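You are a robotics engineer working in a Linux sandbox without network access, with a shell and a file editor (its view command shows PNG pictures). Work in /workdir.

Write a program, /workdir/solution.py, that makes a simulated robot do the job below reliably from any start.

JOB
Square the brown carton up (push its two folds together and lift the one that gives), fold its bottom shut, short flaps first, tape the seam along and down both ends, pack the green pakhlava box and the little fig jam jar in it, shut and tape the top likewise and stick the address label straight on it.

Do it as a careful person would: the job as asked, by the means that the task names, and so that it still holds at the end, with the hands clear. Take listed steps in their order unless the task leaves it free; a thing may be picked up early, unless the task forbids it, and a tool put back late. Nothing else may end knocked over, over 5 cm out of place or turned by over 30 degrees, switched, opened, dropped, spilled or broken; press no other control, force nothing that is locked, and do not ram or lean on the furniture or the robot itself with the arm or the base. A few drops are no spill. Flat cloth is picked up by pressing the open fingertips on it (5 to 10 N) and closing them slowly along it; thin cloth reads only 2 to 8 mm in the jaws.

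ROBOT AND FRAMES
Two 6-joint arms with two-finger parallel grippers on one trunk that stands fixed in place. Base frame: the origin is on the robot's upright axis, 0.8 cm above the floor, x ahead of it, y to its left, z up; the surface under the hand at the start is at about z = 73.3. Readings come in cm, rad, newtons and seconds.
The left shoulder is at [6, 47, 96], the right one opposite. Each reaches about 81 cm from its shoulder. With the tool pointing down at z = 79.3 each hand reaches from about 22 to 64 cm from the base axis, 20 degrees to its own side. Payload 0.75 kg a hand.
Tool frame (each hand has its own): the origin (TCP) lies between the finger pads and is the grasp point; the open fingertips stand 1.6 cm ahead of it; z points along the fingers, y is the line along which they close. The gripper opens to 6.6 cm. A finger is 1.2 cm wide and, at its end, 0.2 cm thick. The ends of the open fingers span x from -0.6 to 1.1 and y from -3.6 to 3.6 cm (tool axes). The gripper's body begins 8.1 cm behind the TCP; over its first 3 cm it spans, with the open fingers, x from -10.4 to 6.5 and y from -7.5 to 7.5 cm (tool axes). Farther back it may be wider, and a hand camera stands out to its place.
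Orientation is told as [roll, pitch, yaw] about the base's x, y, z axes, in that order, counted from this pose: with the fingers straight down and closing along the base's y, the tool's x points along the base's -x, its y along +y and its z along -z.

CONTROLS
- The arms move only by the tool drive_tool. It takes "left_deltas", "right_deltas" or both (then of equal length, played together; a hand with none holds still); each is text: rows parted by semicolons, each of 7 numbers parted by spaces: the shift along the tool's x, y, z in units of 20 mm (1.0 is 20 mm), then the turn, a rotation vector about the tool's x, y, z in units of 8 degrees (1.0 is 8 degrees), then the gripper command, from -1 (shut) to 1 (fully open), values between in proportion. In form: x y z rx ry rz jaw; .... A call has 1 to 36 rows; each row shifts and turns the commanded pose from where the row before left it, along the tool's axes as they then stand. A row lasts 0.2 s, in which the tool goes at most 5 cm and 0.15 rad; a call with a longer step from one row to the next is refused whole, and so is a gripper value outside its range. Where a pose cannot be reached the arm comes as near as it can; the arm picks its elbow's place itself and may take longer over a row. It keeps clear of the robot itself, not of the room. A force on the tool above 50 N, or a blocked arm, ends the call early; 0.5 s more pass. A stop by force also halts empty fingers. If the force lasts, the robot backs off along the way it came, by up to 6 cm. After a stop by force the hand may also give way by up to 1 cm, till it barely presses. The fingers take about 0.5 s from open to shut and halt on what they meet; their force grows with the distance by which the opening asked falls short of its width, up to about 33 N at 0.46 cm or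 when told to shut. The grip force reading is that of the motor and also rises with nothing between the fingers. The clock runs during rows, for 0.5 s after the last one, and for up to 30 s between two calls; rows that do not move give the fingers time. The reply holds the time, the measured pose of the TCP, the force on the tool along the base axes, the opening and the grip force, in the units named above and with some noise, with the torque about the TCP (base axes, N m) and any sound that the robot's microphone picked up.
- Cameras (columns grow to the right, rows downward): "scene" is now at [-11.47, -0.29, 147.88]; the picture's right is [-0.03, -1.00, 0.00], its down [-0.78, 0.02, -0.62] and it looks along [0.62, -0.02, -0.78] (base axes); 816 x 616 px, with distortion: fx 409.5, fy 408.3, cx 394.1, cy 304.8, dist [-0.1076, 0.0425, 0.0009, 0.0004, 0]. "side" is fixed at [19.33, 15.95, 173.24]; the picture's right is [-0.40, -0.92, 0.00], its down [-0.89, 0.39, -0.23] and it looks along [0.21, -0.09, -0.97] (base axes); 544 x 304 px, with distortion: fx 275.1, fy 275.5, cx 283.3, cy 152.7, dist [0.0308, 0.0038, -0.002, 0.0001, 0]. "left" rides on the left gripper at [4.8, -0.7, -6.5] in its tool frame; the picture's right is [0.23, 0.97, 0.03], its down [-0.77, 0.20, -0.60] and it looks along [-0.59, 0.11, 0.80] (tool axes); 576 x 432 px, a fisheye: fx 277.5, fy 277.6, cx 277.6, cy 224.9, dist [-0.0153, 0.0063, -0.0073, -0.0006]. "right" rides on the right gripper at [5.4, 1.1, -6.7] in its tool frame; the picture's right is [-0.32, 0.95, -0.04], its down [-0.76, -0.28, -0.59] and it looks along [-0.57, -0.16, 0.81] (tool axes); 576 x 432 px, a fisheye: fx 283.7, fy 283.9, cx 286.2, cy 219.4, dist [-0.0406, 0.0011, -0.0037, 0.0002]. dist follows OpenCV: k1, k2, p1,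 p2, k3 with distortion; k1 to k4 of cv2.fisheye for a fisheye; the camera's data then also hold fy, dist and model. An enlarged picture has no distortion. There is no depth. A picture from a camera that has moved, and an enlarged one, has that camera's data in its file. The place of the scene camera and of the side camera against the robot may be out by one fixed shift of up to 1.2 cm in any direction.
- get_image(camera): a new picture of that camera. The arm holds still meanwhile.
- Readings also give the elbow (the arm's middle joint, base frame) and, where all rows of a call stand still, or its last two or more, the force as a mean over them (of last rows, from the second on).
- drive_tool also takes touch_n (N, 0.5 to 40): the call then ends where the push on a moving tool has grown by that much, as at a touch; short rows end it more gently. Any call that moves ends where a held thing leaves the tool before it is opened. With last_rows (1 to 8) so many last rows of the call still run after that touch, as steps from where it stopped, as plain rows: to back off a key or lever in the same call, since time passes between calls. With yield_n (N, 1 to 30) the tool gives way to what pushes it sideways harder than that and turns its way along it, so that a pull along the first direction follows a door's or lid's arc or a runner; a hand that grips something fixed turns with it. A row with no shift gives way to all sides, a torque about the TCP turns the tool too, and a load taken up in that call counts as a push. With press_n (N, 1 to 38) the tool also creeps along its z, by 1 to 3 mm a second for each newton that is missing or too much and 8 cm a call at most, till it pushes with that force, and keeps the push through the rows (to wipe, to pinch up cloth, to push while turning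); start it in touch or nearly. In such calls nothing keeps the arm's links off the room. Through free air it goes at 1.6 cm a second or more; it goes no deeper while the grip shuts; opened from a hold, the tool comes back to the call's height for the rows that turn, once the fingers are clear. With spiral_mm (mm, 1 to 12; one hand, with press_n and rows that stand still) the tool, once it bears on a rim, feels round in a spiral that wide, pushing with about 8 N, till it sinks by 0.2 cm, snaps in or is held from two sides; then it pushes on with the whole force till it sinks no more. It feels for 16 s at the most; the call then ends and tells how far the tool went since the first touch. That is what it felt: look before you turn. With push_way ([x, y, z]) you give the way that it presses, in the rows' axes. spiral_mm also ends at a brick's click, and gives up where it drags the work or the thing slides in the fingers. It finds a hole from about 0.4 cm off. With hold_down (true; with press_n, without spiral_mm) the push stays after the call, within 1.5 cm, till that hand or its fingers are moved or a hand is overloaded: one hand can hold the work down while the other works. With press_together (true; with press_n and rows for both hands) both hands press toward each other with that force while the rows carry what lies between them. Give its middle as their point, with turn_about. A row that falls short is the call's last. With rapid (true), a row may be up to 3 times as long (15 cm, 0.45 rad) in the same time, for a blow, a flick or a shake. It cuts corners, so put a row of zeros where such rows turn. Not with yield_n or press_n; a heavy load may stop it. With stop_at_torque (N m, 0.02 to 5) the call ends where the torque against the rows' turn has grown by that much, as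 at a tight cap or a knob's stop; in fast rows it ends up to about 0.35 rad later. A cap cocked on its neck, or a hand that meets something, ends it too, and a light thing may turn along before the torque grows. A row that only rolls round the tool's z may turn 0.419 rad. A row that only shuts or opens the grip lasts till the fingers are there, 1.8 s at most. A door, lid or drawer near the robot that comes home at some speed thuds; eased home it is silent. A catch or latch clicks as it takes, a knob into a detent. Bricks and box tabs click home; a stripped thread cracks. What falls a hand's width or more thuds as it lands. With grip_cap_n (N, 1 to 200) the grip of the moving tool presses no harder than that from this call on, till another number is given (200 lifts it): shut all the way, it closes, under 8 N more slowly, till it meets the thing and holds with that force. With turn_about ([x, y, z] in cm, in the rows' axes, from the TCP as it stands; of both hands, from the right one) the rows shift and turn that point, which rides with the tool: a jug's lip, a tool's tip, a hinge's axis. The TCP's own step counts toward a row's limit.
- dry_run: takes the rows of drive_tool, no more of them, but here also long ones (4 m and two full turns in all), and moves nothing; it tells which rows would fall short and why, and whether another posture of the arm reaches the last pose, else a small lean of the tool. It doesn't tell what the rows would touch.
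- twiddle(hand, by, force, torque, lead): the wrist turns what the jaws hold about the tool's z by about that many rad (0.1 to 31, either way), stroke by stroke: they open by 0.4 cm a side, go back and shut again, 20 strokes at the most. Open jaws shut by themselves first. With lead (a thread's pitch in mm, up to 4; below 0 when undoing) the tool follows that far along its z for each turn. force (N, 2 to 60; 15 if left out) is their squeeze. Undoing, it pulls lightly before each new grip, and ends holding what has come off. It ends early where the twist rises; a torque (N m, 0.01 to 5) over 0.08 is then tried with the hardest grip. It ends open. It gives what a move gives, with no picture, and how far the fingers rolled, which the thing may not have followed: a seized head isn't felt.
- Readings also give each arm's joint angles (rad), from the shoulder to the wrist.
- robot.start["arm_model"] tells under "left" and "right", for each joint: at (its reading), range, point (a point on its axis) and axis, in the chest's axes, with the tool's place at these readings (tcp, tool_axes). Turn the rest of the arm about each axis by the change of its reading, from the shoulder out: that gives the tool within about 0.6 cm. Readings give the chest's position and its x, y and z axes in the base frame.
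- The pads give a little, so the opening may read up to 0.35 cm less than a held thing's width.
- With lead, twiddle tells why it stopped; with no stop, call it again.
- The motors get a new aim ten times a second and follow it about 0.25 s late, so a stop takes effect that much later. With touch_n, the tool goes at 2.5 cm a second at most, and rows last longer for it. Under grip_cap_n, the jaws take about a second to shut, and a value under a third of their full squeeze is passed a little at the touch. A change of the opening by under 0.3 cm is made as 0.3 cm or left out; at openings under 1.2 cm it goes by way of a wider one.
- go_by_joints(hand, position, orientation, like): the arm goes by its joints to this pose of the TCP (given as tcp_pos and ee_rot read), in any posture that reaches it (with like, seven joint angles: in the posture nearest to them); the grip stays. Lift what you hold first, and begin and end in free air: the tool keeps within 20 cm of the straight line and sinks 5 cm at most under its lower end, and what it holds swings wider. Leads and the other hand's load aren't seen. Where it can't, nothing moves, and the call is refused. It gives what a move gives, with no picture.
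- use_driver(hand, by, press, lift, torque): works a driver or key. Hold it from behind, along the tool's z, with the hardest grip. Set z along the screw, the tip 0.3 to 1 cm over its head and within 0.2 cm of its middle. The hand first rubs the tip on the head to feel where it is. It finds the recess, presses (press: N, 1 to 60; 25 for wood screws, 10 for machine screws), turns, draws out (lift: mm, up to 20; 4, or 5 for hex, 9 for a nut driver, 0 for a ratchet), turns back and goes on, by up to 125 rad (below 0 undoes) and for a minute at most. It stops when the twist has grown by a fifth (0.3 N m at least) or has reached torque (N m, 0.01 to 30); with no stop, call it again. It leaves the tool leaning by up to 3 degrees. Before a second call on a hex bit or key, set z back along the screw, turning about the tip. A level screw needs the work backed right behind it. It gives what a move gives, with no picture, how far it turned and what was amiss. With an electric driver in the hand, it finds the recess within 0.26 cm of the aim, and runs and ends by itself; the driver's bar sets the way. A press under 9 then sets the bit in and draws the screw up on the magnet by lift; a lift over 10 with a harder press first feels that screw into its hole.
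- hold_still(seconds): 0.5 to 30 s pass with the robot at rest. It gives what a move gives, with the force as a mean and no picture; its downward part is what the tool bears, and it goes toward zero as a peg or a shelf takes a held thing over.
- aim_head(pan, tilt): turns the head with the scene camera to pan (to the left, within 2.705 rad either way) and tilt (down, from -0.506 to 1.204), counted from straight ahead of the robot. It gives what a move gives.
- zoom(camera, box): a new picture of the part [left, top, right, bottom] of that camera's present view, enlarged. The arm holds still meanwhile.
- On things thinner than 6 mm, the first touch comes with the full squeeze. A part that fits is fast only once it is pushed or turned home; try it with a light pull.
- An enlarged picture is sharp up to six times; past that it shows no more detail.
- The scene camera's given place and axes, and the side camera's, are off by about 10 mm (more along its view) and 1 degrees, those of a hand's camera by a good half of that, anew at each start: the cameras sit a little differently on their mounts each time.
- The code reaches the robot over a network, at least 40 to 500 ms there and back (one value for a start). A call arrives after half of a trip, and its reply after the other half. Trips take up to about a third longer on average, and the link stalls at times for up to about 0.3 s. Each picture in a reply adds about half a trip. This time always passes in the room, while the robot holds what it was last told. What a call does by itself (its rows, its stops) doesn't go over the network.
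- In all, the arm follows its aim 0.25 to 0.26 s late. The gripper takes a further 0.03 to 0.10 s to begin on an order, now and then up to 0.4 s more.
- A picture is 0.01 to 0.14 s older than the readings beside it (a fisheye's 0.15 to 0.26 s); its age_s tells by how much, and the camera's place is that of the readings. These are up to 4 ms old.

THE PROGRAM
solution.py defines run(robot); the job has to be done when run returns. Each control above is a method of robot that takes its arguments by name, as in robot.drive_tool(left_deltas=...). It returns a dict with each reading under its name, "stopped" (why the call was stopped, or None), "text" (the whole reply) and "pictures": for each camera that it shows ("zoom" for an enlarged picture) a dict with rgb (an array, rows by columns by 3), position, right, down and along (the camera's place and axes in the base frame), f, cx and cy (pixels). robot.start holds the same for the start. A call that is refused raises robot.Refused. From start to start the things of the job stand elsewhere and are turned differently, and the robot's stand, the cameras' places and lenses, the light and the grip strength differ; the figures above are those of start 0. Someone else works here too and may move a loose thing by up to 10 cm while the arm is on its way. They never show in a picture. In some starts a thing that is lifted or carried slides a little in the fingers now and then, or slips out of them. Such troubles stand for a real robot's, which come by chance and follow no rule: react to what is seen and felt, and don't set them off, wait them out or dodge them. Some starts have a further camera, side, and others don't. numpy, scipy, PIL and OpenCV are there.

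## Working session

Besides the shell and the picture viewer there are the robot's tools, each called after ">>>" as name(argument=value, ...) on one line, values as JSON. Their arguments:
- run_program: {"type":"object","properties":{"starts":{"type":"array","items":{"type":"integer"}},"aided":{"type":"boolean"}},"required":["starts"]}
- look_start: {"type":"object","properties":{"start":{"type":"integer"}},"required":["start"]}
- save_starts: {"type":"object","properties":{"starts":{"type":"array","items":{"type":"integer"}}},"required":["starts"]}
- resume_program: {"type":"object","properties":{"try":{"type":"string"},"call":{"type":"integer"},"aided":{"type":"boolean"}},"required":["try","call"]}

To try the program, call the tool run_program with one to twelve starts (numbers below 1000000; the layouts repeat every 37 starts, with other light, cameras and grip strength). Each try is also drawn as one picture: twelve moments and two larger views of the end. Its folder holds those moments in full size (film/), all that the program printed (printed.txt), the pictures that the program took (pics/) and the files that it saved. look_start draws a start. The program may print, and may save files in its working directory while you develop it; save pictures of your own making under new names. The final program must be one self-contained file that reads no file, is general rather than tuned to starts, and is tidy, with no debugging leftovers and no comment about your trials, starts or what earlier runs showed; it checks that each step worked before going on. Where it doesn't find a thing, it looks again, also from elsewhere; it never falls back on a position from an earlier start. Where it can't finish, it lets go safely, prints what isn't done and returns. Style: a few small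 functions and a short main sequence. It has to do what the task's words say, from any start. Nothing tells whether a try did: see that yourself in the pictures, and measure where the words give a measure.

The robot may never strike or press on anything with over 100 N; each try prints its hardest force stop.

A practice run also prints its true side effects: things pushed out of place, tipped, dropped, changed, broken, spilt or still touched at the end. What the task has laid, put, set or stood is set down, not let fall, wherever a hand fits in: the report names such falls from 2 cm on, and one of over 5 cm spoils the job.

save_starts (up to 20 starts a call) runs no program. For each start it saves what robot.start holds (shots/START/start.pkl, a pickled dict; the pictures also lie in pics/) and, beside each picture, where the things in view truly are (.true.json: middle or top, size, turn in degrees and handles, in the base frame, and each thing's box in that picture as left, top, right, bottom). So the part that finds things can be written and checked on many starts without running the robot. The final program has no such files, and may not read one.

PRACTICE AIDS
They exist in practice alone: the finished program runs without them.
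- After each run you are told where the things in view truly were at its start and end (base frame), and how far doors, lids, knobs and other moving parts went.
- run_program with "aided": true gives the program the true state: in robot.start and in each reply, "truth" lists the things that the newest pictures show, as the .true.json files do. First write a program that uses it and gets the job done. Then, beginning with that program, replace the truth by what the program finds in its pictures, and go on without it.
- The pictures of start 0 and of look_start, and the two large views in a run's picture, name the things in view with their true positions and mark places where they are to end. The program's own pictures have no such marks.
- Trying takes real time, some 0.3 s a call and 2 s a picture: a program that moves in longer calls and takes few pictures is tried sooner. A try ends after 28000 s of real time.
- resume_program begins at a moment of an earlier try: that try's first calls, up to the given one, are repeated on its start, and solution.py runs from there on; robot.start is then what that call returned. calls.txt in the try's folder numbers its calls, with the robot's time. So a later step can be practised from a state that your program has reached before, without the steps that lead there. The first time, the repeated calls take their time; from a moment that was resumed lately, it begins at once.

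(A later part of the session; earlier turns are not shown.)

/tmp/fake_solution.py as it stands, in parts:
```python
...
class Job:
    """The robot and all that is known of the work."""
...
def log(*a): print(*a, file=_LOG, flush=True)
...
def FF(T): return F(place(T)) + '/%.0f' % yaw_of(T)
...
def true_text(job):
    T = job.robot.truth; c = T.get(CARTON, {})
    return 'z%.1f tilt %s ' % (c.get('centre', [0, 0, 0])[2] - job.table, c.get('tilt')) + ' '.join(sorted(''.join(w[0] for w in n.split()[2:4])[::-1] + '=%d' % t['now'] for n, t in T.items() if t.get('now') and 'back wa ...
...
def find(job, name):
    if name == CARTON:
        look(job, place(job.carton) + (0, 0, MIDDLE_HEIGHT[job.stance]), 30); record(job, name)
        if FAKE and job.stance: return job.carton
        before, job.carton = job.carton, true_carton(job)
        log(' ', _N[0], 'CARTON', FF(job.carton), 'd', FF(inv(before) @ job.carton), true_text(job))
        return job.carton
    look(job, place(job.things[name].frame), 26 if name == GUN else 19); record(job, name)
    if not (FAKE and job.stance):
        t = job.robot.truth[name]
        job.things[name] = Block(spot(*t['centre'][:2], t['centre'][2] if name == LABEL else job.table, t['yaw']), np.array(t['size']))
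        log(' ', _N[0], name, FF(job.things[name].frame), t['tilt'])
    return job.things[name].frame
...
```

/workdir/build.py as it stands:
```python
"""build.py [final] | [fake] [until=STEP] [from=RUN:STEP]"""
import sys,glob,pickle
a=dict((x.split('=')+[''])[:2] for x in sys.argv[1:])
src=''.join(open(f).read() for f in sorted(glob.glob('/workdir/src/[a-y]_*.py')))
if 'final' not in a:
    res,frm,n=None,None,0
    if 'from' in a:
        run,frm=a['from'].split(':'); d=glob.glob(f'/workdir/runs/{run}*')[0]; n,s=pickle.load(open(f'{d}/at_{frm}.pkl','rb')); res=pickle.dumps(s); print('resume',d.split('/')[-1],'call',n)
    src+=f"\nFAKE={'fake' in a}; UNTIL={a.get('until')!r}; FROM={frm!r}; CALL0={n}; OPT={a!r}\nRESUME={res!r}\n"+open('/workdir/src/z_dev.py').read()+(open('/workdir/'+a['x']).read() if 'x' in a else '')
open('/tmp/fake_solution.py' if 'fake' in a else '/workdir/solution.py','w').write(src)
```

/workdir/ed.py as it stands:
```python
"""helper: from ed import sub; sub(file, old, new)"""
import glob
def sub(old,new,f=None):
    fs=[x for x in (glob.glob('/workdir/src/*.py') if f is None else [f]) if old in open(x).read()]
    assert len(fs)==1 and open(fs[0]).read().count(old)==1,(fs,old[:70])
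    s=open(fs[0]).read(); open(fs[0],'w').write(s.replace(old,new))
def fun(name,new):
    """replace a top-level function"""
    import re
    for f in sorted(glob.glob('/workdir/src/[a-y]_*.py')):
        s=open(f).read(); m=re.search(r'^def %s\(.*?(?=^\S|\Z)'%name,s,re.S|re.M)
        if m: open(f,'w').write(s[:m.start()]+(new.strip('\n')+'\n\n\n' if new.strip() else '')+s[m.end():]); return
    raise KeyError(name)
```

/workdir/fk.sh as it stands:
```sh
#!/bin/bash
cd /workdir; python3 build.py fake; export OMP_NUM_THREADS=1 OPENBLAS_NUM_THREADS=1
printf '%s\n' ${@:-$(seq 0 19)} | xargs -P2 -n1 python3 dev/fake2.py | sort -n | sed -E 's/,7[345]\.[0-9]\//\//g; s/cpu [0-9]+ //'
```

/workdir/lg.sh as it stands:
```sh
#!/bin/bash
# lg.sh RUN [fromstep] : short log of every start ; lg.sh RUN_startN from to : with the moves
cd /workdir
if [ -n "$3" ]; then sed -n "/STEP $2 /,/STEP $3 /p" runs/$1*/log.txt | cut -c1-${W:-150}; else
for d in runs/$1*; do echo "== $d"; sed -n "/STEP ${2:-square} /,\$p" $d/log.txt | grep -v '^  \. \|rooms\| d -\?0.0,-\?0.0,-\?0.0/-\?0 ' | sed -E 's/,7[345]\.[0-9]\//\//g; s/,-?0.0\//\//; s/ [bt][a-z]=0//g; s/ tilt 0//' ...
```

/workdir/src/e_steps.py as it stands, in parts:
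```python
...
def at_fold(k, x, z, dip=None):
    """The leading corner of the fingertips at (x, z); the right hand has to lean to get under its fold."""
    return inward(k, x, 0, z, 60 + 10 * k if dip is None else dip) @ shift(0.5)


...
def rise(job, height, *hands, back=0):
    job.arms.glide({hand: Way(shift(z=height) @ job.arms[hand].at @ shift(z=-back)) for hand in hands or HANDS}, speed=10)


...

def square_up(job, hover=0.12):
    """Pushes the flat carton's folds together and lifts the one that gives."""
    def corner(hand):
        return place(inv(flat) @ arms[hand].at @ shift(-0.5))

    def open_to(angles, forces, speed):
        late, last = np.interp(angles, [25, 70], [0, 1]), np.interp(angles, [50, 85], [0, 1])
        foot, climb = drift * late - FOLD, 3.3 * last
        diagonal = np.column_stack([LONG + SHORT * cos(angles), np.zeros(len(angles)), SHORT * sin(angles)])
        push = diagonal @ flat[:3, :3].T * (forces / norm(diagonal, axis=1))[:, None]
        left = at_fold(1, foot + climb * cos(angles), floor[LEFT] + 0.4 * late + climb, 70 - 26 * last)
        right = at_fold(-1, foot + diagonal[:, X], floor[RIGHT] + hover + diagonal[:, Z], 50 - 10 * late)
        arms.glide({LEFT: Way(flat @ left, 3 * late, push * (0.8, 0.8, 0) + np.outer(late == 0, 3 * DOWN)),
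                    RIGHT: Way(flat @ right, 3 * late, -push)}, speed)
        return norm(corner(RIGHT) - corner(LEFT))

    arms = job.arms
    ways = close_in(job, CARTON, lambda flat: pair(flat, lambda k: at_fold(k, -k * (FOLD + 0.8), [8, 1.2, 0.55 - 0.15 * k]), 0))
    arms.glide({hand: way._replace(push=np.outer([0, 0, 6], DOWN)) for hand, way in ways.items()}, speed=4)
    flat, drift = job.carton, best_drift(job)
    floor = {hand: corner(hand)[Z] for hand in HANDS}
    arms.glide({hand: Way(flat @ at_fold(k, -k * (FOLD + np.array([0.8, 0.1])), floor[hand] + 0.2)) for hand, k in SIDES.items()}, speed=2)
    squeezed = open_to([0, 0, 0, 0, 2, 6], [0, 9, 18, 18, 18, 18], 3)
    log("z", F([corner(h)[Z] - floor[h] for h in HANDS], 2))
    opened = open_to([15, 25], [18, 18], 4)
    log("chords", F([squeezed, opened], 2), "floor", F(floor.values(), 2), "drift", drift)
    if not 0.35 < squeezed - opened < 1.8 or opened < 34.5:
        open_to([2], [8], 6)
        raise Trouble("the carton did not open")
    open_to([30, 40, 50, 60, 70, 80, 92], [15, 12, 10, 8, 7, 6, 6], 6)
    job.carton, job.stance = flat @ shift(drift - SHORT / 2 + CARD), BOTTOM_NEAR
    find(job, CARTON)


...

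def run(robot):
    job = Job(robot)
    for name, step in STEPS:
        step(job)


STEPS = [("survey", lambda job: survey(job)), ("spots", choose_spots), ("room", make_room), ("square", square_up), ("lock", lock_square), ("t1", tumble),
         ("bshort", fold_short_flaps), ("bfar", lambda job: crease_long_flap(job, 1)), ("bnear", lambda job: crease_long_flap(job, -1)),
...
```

```bash
cd /workdir && for s in 9 6 0; do ./lg.sh 060_start$s square lock | grep 'square_up\|open_to'; grep CAL runs/0{58,59,60}_start$s/log.txt | cut -d: -f2; done
```

```text
  . 53 square_up:708 l e=-0.1,-0.1,0.2 r0 F=-11,9,15 w0.0 r e=-0.3,-0.2,-0.2 r1 F=-8,-3,19 w0.0
  . 54 square_up:711 l e=0.1,0.2,0.1 r0 F=-10,10,2 w0.0 r e=-0.1,-0.1,-0.2 r0 F=-6,-2,7 w0.0
  . 55 open_to:702 l e=0.5,0.1,0.3 r1 F=-2,21,11 w0.0 r e=-0.1,0.6,0.3 r2 F=-2,-16,-7 w0.0
  . 56 open_to:702 l e=0.5,0.2,0.3 r1 F=-8,26,10 w0.0 r e=-0.1,-0.1,0.1 r1 F=-9,-22,-2 w0.0
  . 57 open_to:702 l e=0.7,0.1,0.3 r1 F=-3,11,6 w0.0 r e=-0.2,0.7,0.3 r2 F=-7,-6,5 w0.0
FAILED square Trouble('the carton did not open') [('square_up', 718)]
CAL 32 0.7,1.7,2.3 cam -0.11,-0.83,0.00,-0.48,0.22,0.85 -1.12,0.18,-0.15,4.83,1.63,1.83 1.33,0.25,0.14,-0.98,-2.84,-0.74
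CAL 31 0.7,1.7,10.0 cam -0.01,-0.85,-0.30,-0.50,0.20,0.91 -1.12,0.23,-0.07,4.73,1.74,1.49 1.34,0.40,0.14,-0.91,-2.71,-0.93
CAL 31 0.7,1.5,10.0 cam -0.11,-0.87,-0.29,-0.47,0.06,0.89 -1.10,0.18,-0.12,4.81,1.74,1.63 1.31,0.37,0.08,-0.87,-2.81,-0.79
  . 53 square_up:708 l e=-0.4,0.1,-0.2 r1 F=-9,7,10 w0.0 r e=0.1,-0.0,-0.1 r1 F=-6,-2,12 w0.0
  . 54 square_up:711 l e=0.1,0.1,0.1 r0 F=-10,9,2 w0.0 r e=-0.0,-0.0,-0.1 r0 F=12,-0,-6 w0.0
  . 55 open_to:702 l e=0.5,0.1,-0.0 r1 F=-11,22,6 w0.0 r e=-0.6,0.1,0.1 r1 F=11,-16,-5 w0.0
  . 56 open_to:702 l e=0.6,0.0,0.0 r1 F=-6,19,5 w0.0 r e=-0.4,0.5,0.4 r1 F=8,-16,2 w0.0
  . 57 open_to:702 l e=-0.2,-0.2,-0.2 r0 F=10,-6,-8 w3.0 r e=-0.3,0.3,-0.3 r1 F=7,-2,-1 w3.0
CAL 30 0.4,1.7,7.7 cam -0.30,-0.46,-1.36,1.11,1.35,0.30 0.89,-0.06,-0.03,-0.14,3.66,4.63 0.96,0.09,0.16,0.15,-0.23,3.15
CAL 30 0.5,2.2,7.7 cam -0.25,-0.54,-1.34,1.26,1.41,0.28 0.94,0.01,0.02,-0.21,3.64,4.76 1.06,0.06,0.16,0.23,-0.19,3.07
CAL 30 0.5,1.5,7.8 cam -0.29,-0.49,-1.40,1.18,1.36,0.31 0.94,-0.02,0.05,-0.11,3.81,4.23 1.09,0.10,0.14,0.13,-0.25,3.38
  . 53 square_up:708 l e=-0.3,0.3,0.0 r1 F=-3,4,14 w0.0 r e=0.1,-0.0,0.1 r0 F=-15,-3,21 w0.0
  . 54 square_up:711 l e=0.1,-0.1,0.2 r0 F=-7,7,2 w0.0 r e=0.2,-0.0,-0.1 r0 F=8,-1,-6 w0.0
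  . 55 open_to:702 l e=0.9,0.2,0.0 r1 F=-5,18,3 w0.0 r e=-0.5,0.4,0.0 r2 F=10,-16,-6 w0.0
  . 56 open_to:702 l e=0.9,0.2,0.0 r1 F=-6,20,3 w0.0 r e=-0.4,0.7,0.3 r2 F=10,-15,1 w0.0
  . 57 open_to:702 l e=-0.0,-0.0,-0.1 r0 F=8,-4,-8 w3.0 r e=-0.3,0.6,-0.1 r1 F=10,-0,-1 w3.0
CAL 27 0.4,1.3,6.7 cam 0.78,-0.89,-1.61,0.16,0.80,-0.10 -1.09,0.02,-0.22,1.41,-2.39,-0.05 0.76,0.08,-0.07,-1.94,0.65,-0.20
CAL 27 0.5,1.3,6.6 cam 0.73,-0.95,-1.67,0.14,0.72,0.01 -1.08,-0.00,-0.22,1.43,-2.34,-0.00 0.79,0.08,-0.10,-1.98,0.67,-0.52
CAL 27 0.6,1.2,6.6 cam 0.83,-0.93,-1.60,0.15,0.85,-0.03 -1.09,-0.01,-0.20,1.36,-2.35,-0.16 0.79,0.08,-0.06,-1.95,0.57,-0.46
```

```bash
cd /workdir && cat > /tmp/p.py <<'E'
import sys; sys.path.insert(0,'/workdir')
from ed import *
sub('60 + 10 * k if dip','57.5 + 7.5 * k if dip')
sub('70 - 26 * last','65 - 21 * last')
sub('0.55 - 0.15 * k','0.57 - 0.1 * k')
sub('[15, 12, 10, 8, 7, 6, 6]','[11, 5, 3, 2, 1.5, 1.5, 1.5]')
sub('70, 80, 92], [11','70, 80, 90], [11')
sub('hover=0.12','hover=0.1')
sub('''def run(robot):
    job = Job(robot)''','''def attempt(job, step, *choices):
    """Does the step, and again with the next choice of arguments where it goes wrong."""
    for arguments in choices[:-1]:
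        try:
            return step(job, *arguments)
        except Trouble as trouble:
            log("RETRY", trouble)
            rise(job, 3, back=3)
    return step(job, *choices[-1])


def run(robot):
    job = Job(robot)''')
sub('("square", square_up)','("square", lambda job: attempt(job, square_up, [0.1], [-0.05], [0.25], [0.1]))')
sub('''        log(' ', _N[0], 'CARTON', FF(job.carton), 'd', FF(inv(before) @ job.carton), true_text(job))
''','''        log(' ', _N[0], 'CARTON', FF(job.carton), 'd', FF(inv(before) @ job.carton), true_text(job))
        if job.stance and any(t['now'] < 70 for n, t in job.robot.truth.items() if n.endswith('t wall') and 'now' in t): raise RuntimeError('collapsed')
''')
E
python3 /tmp/p.py; ./fk.sh 0 9 && python3 build.py
```

```text
0 work 40.0,-10.0/-56 pack 34.4,-1.7/-56 | DONE 305 t=634 room.r.q5=0
9 work 38.5,-12.0/-59 pack 33.3,-3.4/-59 | DONE 300 t=601 lock.r.body=-1 btape.r.q3=0
```

>>> run_program(starts=[0,6,9], aided=true)

```text
start 0: the program ran to its end; ended at 116 s after 63 calls; force stops 0; side effects: pc carton left is still touched; picture: runs/061_start0/film.png
truly, at the start (base frame, cm): brown carton middle [44.0, -7.0, 73.4], turned -80.0 degrees; green pakhlava box middle [37.1, 32.1, 75.0], turned 0.0 degrees; brown carton inside top [39.6, -7.8, 81.1], turned -80.0 degrees; little fig jam jar middle [39.6, 20.7, 75.6], turned -108.0 degrees; address label middle [54.5, 27.6, 80.8], turned -91.0 degrees; label feeder middle [57.1, 27.6, 77.0], turned -91.0 degrees; brown carton left bottom flap middle [35.0, -5.0, 74.1], turned to 0.0 degrees (shut 90.0, open 0.0); brown carton front bottom flap middle [35.2, -8.6, 73.4], turned to 0.0 degrees (shut 90.0, open 0.0); brown carton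 left wall middle [43.4, -3.6, 74.1], turned to 2.0 degrees (shut 90.0, open 0.0); brown carton back bottom flap middle [37.8, -23.3, 74.3], turned to 0.0 degrees (shut 90.0, open 0.0); brown carton back wall middle [46.6, -21.8, 74.3], turned to 178.0 degrees (shut 90.0, open 0.0); brown carton left top flap middle [51.8, -2.1, 74.1], turned to 0.0 degrees (shut 90.0, open 0.0); brown carton front top flap middle [52.7, -5.5, 73.4], turned to 0.0 degrees (shut 90.0, open 0.0); brown carton back top flap middle [55.3, -20.3, 74.3], turned to 0.0 degrees (shut 90.0, open 0.0); red tape gun middle [48.4, -41.6, 76.1], turned 11.0 degrees
truly, at the end (base frame, cm): brown carton middle [42.7, -10.6, 80.0], turned -81.0 degrees; green pakhlava box middle [37.1, 32.1, 75.0], turned 0.0 degrees; brown carton inside top [39.0, -15.9, 86.1], turned -81.0 degrees; little fig jam jar middle [39.6, 20.7, 75.6], turned -108.0 degrees; address label middle [54.5, 27.6, 80.8], turned -91.0 degrees; brown carton back wall middle [45.1, -25.3, 83.6], turned to 130.5 degrees (shut 90.0, open 0.0); brown carton left wall middle [42.5, -9.2, 88.5], turned to 49.5 degrees (shut 90.0, open 0.0); brown carton back top flap middle [53.9, -23.8, 83.6], turned to 0.0 degrees (shut 90.0, open 0.0); brown carton left top flap middle [50.8, -7.8, 88.5], turned to 0.0 degrees (shut 90.0, open 0.0); brown carton left bottom flap middle [34.1, -10.6, 88.5], turned to 0.0 degrees (shut 90.0, open 0.0); brown carton back bottom flap middle [36.3, -26.7, 83.6], turned to 0.0 degrees (shut 90.0, open 0.0); brown carton front top flap middle [51.5, -9.2, 80.0], turned to 0.4 degrees (shut 90.0, open 0.0); brown carton front bottom flap middle [33.9, -12.1, 80.0], turned to 0.0 degrees (shut 90.0, open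 0.0); brown carton right wall middle [45.3, -26.7, 75.1], turned to 49.5 degrees (shut 90.0, open 0.0); brown carton right top flap middle [53.7, -25.3, 75.1], turned to -0.0 degrees (shut 90.0, open 0.0); brown carton right bottom flap middle [37.0, -28.1, 75.1], turned to -0.0 degrees (shut 90.0, open 0.0)
truly, parts that move: brown carton left bottom flap turns from 90 (shut) to 0 (open) degrees: 0 at the start, 0 to 0 on the way, 0 at the end; brown carton front bottom flap turns from 90 (shut) to 0 (open) degrees: 0 at the start, 0 to 0 on the way, 0 at the end; brown carton left wall turns from 90 (shut) to 0 (open) degrees: 2 at the start, 2 to 119.5 on the way, 49.5 at the end; brown carton back bottom flap turns from 90 (shut) to 0 (open) degrees: 0 at the start, 0 to 0 on the way, 0 at the end; brown carton back wall turns from 90 (shut) to 0 (open) degrees: 178 at the start, 60.5 to 178 on the way, 130.5 at the end; brown carton left top flap turns from 90 (shut) to 0 (open) degrees: 0 at the start, 0 to 0 on the way, 0 at the end; brown carton front top flap turns from 90 (shut) to 0 (open) degrees: 0 at the start, 0 to 0.4 on the way, 0.4 at the end; brown carton back top flap turns from 90 (shut) to 0 (open) degrees: 0 at the start, 0 to 0 on the way, 0 at the end

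start 6: the program ran to its end; ended at 89 s after 59 calls; force stops 0; side effects: pc carton right is still touched; pc carton back is still touched; pc carton left is still touched; picture: runs/061_start6/film.png
truly, at the start (base frame, cm): brown carton middle [49.3, -5.6, 73.4], turned -79.0 degrees; green pakhlava box middle [35.5, 30.1, 74.9], turned 38.0 degrees; brown carton inside top [44.9, -6.4, 81.1], turned -79.0 degrees; little fig jam jar middle [38.2, 18.6, 75.6], turned -108.0 degrees; address label middle [54.5, 25.2, 80.8], turned -97.0 degrees; brown carton left bottom flap middle [40.3, -3.8, 74.1], turned to 0.0 degrees (shut 90.0, open 0.0); brown carton front bottom flap middle [40.6, -7.3, 73.4], turned to 0.0 degrees (shut 90.0, open 0.0); label feeder middle [57.1, 24.9, 77.0], turned -97.0 degrees; brown carton back bottom flap middle [43.5, -22.0, 74.3], turned to 0.0 degrees (shut 90.0, open 0.0); brown carton left wall middle [48.7, -2.1, 74.1], turned to 2.0 degrees (shut 90.0, open 0.0); brown carton back wall middle [52.2, -20.3, 74.3], turned to 178.0 degrees (shut 90.0, open 0.0); brown carton left top flap middle [57.0, -0.5, 74.1], turned to 0.0 degrees (shut 90.0, open 0.0); brown carton front top flap middle [58.0, -3.9, 73.4], turned to 0.0 degrees (shut 90.0, open 0.0)
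truly, at the end (base frame, cm): brown carton middle [48.8, -2.6, 77.9], turned -81.0 degrees; green pakhlava box middle [35.5, 30.1, 74.9], turned 38.0 degrees; brown carton inside top [43.9, -0.3, 84.9], turned -81.0 degrees; little fig jam jar middle [38.2, 18.6, 75.6], turned -108.0 degrees; address label middle [54.5, 25.2, 80.8], turned -97.0 degrees; brown carton left wall middle [48.3, 0.8, 77.0], turned to 2.0 degrees (shut 90.0, open 0.0); brown carton left top flap middle [56.6, 2.2, 77.0], turned to 0.0 degrees (shut 90.0, open 0.0); brown carton front top flap middle [57.6, -1.2, 77.9], turned to 0.0 degrees (shut 90.0, open 0.0); brown carton right wall middle [51.6, -19.2, 85.6], turned to 2.0 degrees (shut 90.0, open 0.0); brown carton left bottom flap middle [39.9, -0.6, 77.0], turned to 0.0 degrees (shut 90.0, open 0.0); brown carton right top flap middle [59.9, -17.8, 85.6], turned to -0.0 degrees (shut 90.0, open 0.0); brown carton front bottom flap middle [40.1, -4.1, 77.9], turned to 0.0 degrees (shut 90.0, open 0.0); brown carton back wall middle [51.0, -15.8, 84.8], turned to 178.0 degrees (shut 90.0, open 0.0); brown carton right bottom flap middle [43.2, -20.6, 85.6], turned to -0.0 degrees (shut 90.0, open 0.0); brown carton back top flap middle [59.8, -14.3, 84.8], turned to 0.0 degrees (shut 90.0, open 0.0); brown carton back bottom flap middle [42.2, -17.2, 84.8], turned to 0.0 degrees (shut 90.0, open 0.0)
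truly, parts that move: brown carton left bottom flap turns from 90 (shut) to 0 (open) degrees: 0 at the start, 0 to 0 on the way, 0 at the end; brown carton front bottom flap turns from 90 (shut) to 0 (open) degrees: 0 at the start, 0 to 0 on the way, 0 at the end; brown carton back bottom flap turns from 90 (shut) to 0 (open) degrees: 0 at the start, 0 to 0 on the way, 0 at the end; brown carton left wall turns from 90 (shut) to 0 (open) degrees: 2 at the start, 2 to 27.9 on the way, 2 at the end; brown carton back wall turns from 90 (shut) to 0 (open) degrees: 178 at the start, 152.1 to 178 on the way, 178 at the end; brown carton left top flap turns from 90 (shut) to 0 (open) degrees: 0 at the start, 0 to 0 on the way, 0 at the end; brown carton front top flap turns from 90 (shut) to 0 (open) degrees: 0 at the start, 0 to 0 on the way, 0 at the end; brown carton back top flap turns from 90 (shut) to 0 (open) degrees: 0 at the start, 0 to 0 on the way, 0 at the end

start 9: the program ran to its end; ended at 106 s after 72 calls; force stops 0; side effects: none; picture: runs/061_start9/film.png
truly, at the start (base frame, cm): brown carton middle [42.7, -6.4, 73.5], turned -105.0 degrees; green pakhlava box middle [35.9, 32.4, 75.0], turned 25.0 degrees; brown carton inside top [38.4, -5.2, 81.2], turned -105.0 degrees; little fig jam jar middle [33.4, 21.2, 75.8], turned -84.0 degrees; address label middle [49.7, 30.7, 80.8], turned -91.0 degrees; label feeder middle [52.3, 30.7, 77.1], turned -91.0 degrees; brown carton left bottom flap middle [35.4, -0.8, 74.1], turned to 0.0 degrees (shut 90.0, open 0.0); brown carton front bottom flap middle [34.1, -4.1, 73.5], turned to 0.0 degrees (shut 90.0, open 0.0); brown carton back bottom flap middle [30.3, -18.6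, 74.4], turned to 0.0 degrees (shut 90.0, open 0.0); brown carton left wall middle [43.6, -3.0, 74.1], turned to 2.0 degrees (shut 90.0, open 0.0); brown carton back wall middle [38.8, -20.8, 74.4], turned to 178.0 degrees (shut 90.0, open 0.0); brown carton left top flap middle [51.8, -5.2, 74.1], turned to 0.0 degrees (shut 90.0, open 0.0); brown carton front top flap middle [51.3, -8.7, 73.5], turned to 0.0 degrees (shut 90.0, open 0.0); brown carton back top flap middle [47.4, -23.1, 74.4], turned to 0.0 degrees (shut 90.0, open 0.0)
truly, at the end (base frame, cm): brown carton middle [37.6, -7.1, 73.5], turned -99.0 degrees; green pakhlava box middle [35.9, 32.4, 75.0], turned 25.0 degrees; brown carton inside top [33.2, -6.5, 81.2], turned -99.0 degrees; little fig jam jar middle [33.4, 21.2, 75.8], turned -84.0 degrees; address label middle [49.7, 30.7, 80.8], turned -91.0 degrees; brown carton left wall middle [38.3, -2.4, 77.9], turned to 32.7 degrees (shut 90.0, open 0.0); brown carton left bottom flap middle [29.9, -1.1, 77.9], turned to 0.0 degrees (shut 90.0, open 0.0); brown carton left top flap middle [46.7, -3.7, 77.9], turned to 0.0 degrees (shut 90.0, open 0.0); brown carton back wall middle [35.6, -19.6, 82.0], turned to 147.3 degrees (shut 90.0, open 0.0); brown carton right wall middle [34.9, -24.4, 77.6], turned to 32.7 degrees (shut 90.0, open 0.0); brown carton front bottom flap middle [28.8, -5.8, 73.5], turned to 0.0 degrees (shut 90.0, open 0.0); brown carton back bottom flap middle [26.9, -18.3, 82.0], turned to 0.0 degrees (shut 90.0, open 0.0); brown carton front top flap middle [46.3, -8.5, 73.5], turned to 0.0 degrees (shut 90.0, open 0.0); brown carton back top flap middle [44.4, -21.0, 82.0], turned to 0.0 degrees (shut 90.0, open 0.0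); brown carton right bottom flap middle [26.5, -23.1, 77.6], turned to -0.0 degrees (shut 90.0, open 0.0); brown carton right top flap middle [43.3, -25.6, 77.6], turned to -0.0 degrees (shut 90.0, open 0.0)
truly, parts that move: brown carton left bottom flap turns from 90 (shut) to 0 (open) degrees: 0 at the start, 0 to 0 on the way, 0 at the end; brown carton front bottom flap turns from 90 (shut) to 0 (open) degrees: 0 at the start, 0 to 0 on the way, 0 at the end; brown carton back bottom flap turns from 90 (shut) to 0 (open) degrees: 0 at the start, 0 to 0 on the way, 0 at the end; brown carton left wall turns from 90 (shut) to 0 (open) degrees: 2 at the start, 2 to 89.8 on the way, 32.7 at the end; brown carton back wall turns from 90 (shut) to 0 (open) degrees: 178 at the start, 90.2 to 178 on the way, 147.3 at the end; brown carton left top flap turns from 90 (shut) to 0 (open) degrees: 0 at the start, 0 to 0 on the way, 0 at the end; brown carton front top flap turns from 90 (shut) to 0 (open) degrees: 0 at the start, 0 to 0 on the way, 0 at the end; brown carton back top flap turns from 90 (shut) to 0 (open) degrees: 0 at the start, 0 to 0 on the way, 0 at the end
```

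```bash
cd /workdir && ./lg.sh 061 | head -120
```

```text
== runs/061_start0
STEP square 49 t=86
z -0.12,1.70
chords 36.62,35.67 floor 0.59,0.83 drift 4
  58 CARTON 43.8,-9.5/-80 d -2.0,-0.6/-0 z2.1 tilt 9 wl=97 wr=97
STEP lock 58 t=109
  62 CARTON 43.5,-15.4/-81 d 5.8,-1.4/-1 z6.8 tilt 37 wl=49 wr=49
FAILED lock RuntimeError('collapsed') [('lock_square', 730), ('find', 1065)]
  END z6.8 tilt 37 wl=49 wr=49 [('green pakhla', [37.1, 32.1, 75.0], 0.0, 0), ('little fig j', [39.6, 20.7, 75.6], -108.0, 0), ('address labe', [54.5, 27.6, 80.8], -91.0, 0)]
== runs/061_start6
STEP square 49 t=69
z 0.45,1.69
chords 36.20,35.23 floor 0.38,0.66 drift 5
  58 CARTON 50.0,-10.0/-81 d -0.9,-0.2/-2 z4.7 tilt 24 wl=2
FAILED square RuntimeError('collapsed') [('<lambda>', 998), ('attempt', 985), ('square_up', 721), ('find', 1065)]
  END z4.7 tilt 24 wl=2 [('green pakhla', [35.5, 30.1, 74.9], 38.0, 0), ('little fig j', [38.2, 18.6, 75.6], -108.0, 0), ('address labe', [54.5, 25.2, 80.8], -97.0, 0)]
== runs/061_start9
STEP square 49 t=71
z 0.49,2.56
chords 28.78,28.87 floor 0.64,0.55 drift 7
RETRY the carton did not open
  59 CARTON 37.5,-19.3/-97 d 6.4,-1.7/8 z0.2 wl=2
z 0.37,2.03
chords 36.51,35.56 floor 0.63,0.51 drift 2
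  67 CARTON 36.5,-14.1/-98 d 0.0,-1.6/-1 z0.2 wl=89 wr=89
STEP lock 67 t=100
  71 CARTON 36.6,-13.3/-99 d -0.8,0.0/-1 z0.2 wl=32
FAILED lock RuntimeError('collapsed') [('lock_square', 730), ('find', 1065)]
  END z0.2 wl=32 [('green pakhla', [35.9, 32.4, 75.0], 25.0, 0), ('little fig j', [33.4, 21.2, 75.8], -84.0, 0), ('address labe', [49.7, 30.7, 80.8], -91.0, 0)]
```

```bash
cd /workdir && ls && wc -l src/*
```

```text
bot.sh
build.py
dev
ed.py
fk.sh
last.sh
lg.sh
m.png
mont.py
pics
runs
shots
solution.py
src
start0
  179 src/a_geometry.py
  197 src/b_arms.py
   72 src/c_things.py
   89 src/d_vision.py
  467 src/e_steps.py
  112 src/z_dev.py
 1116 total
```

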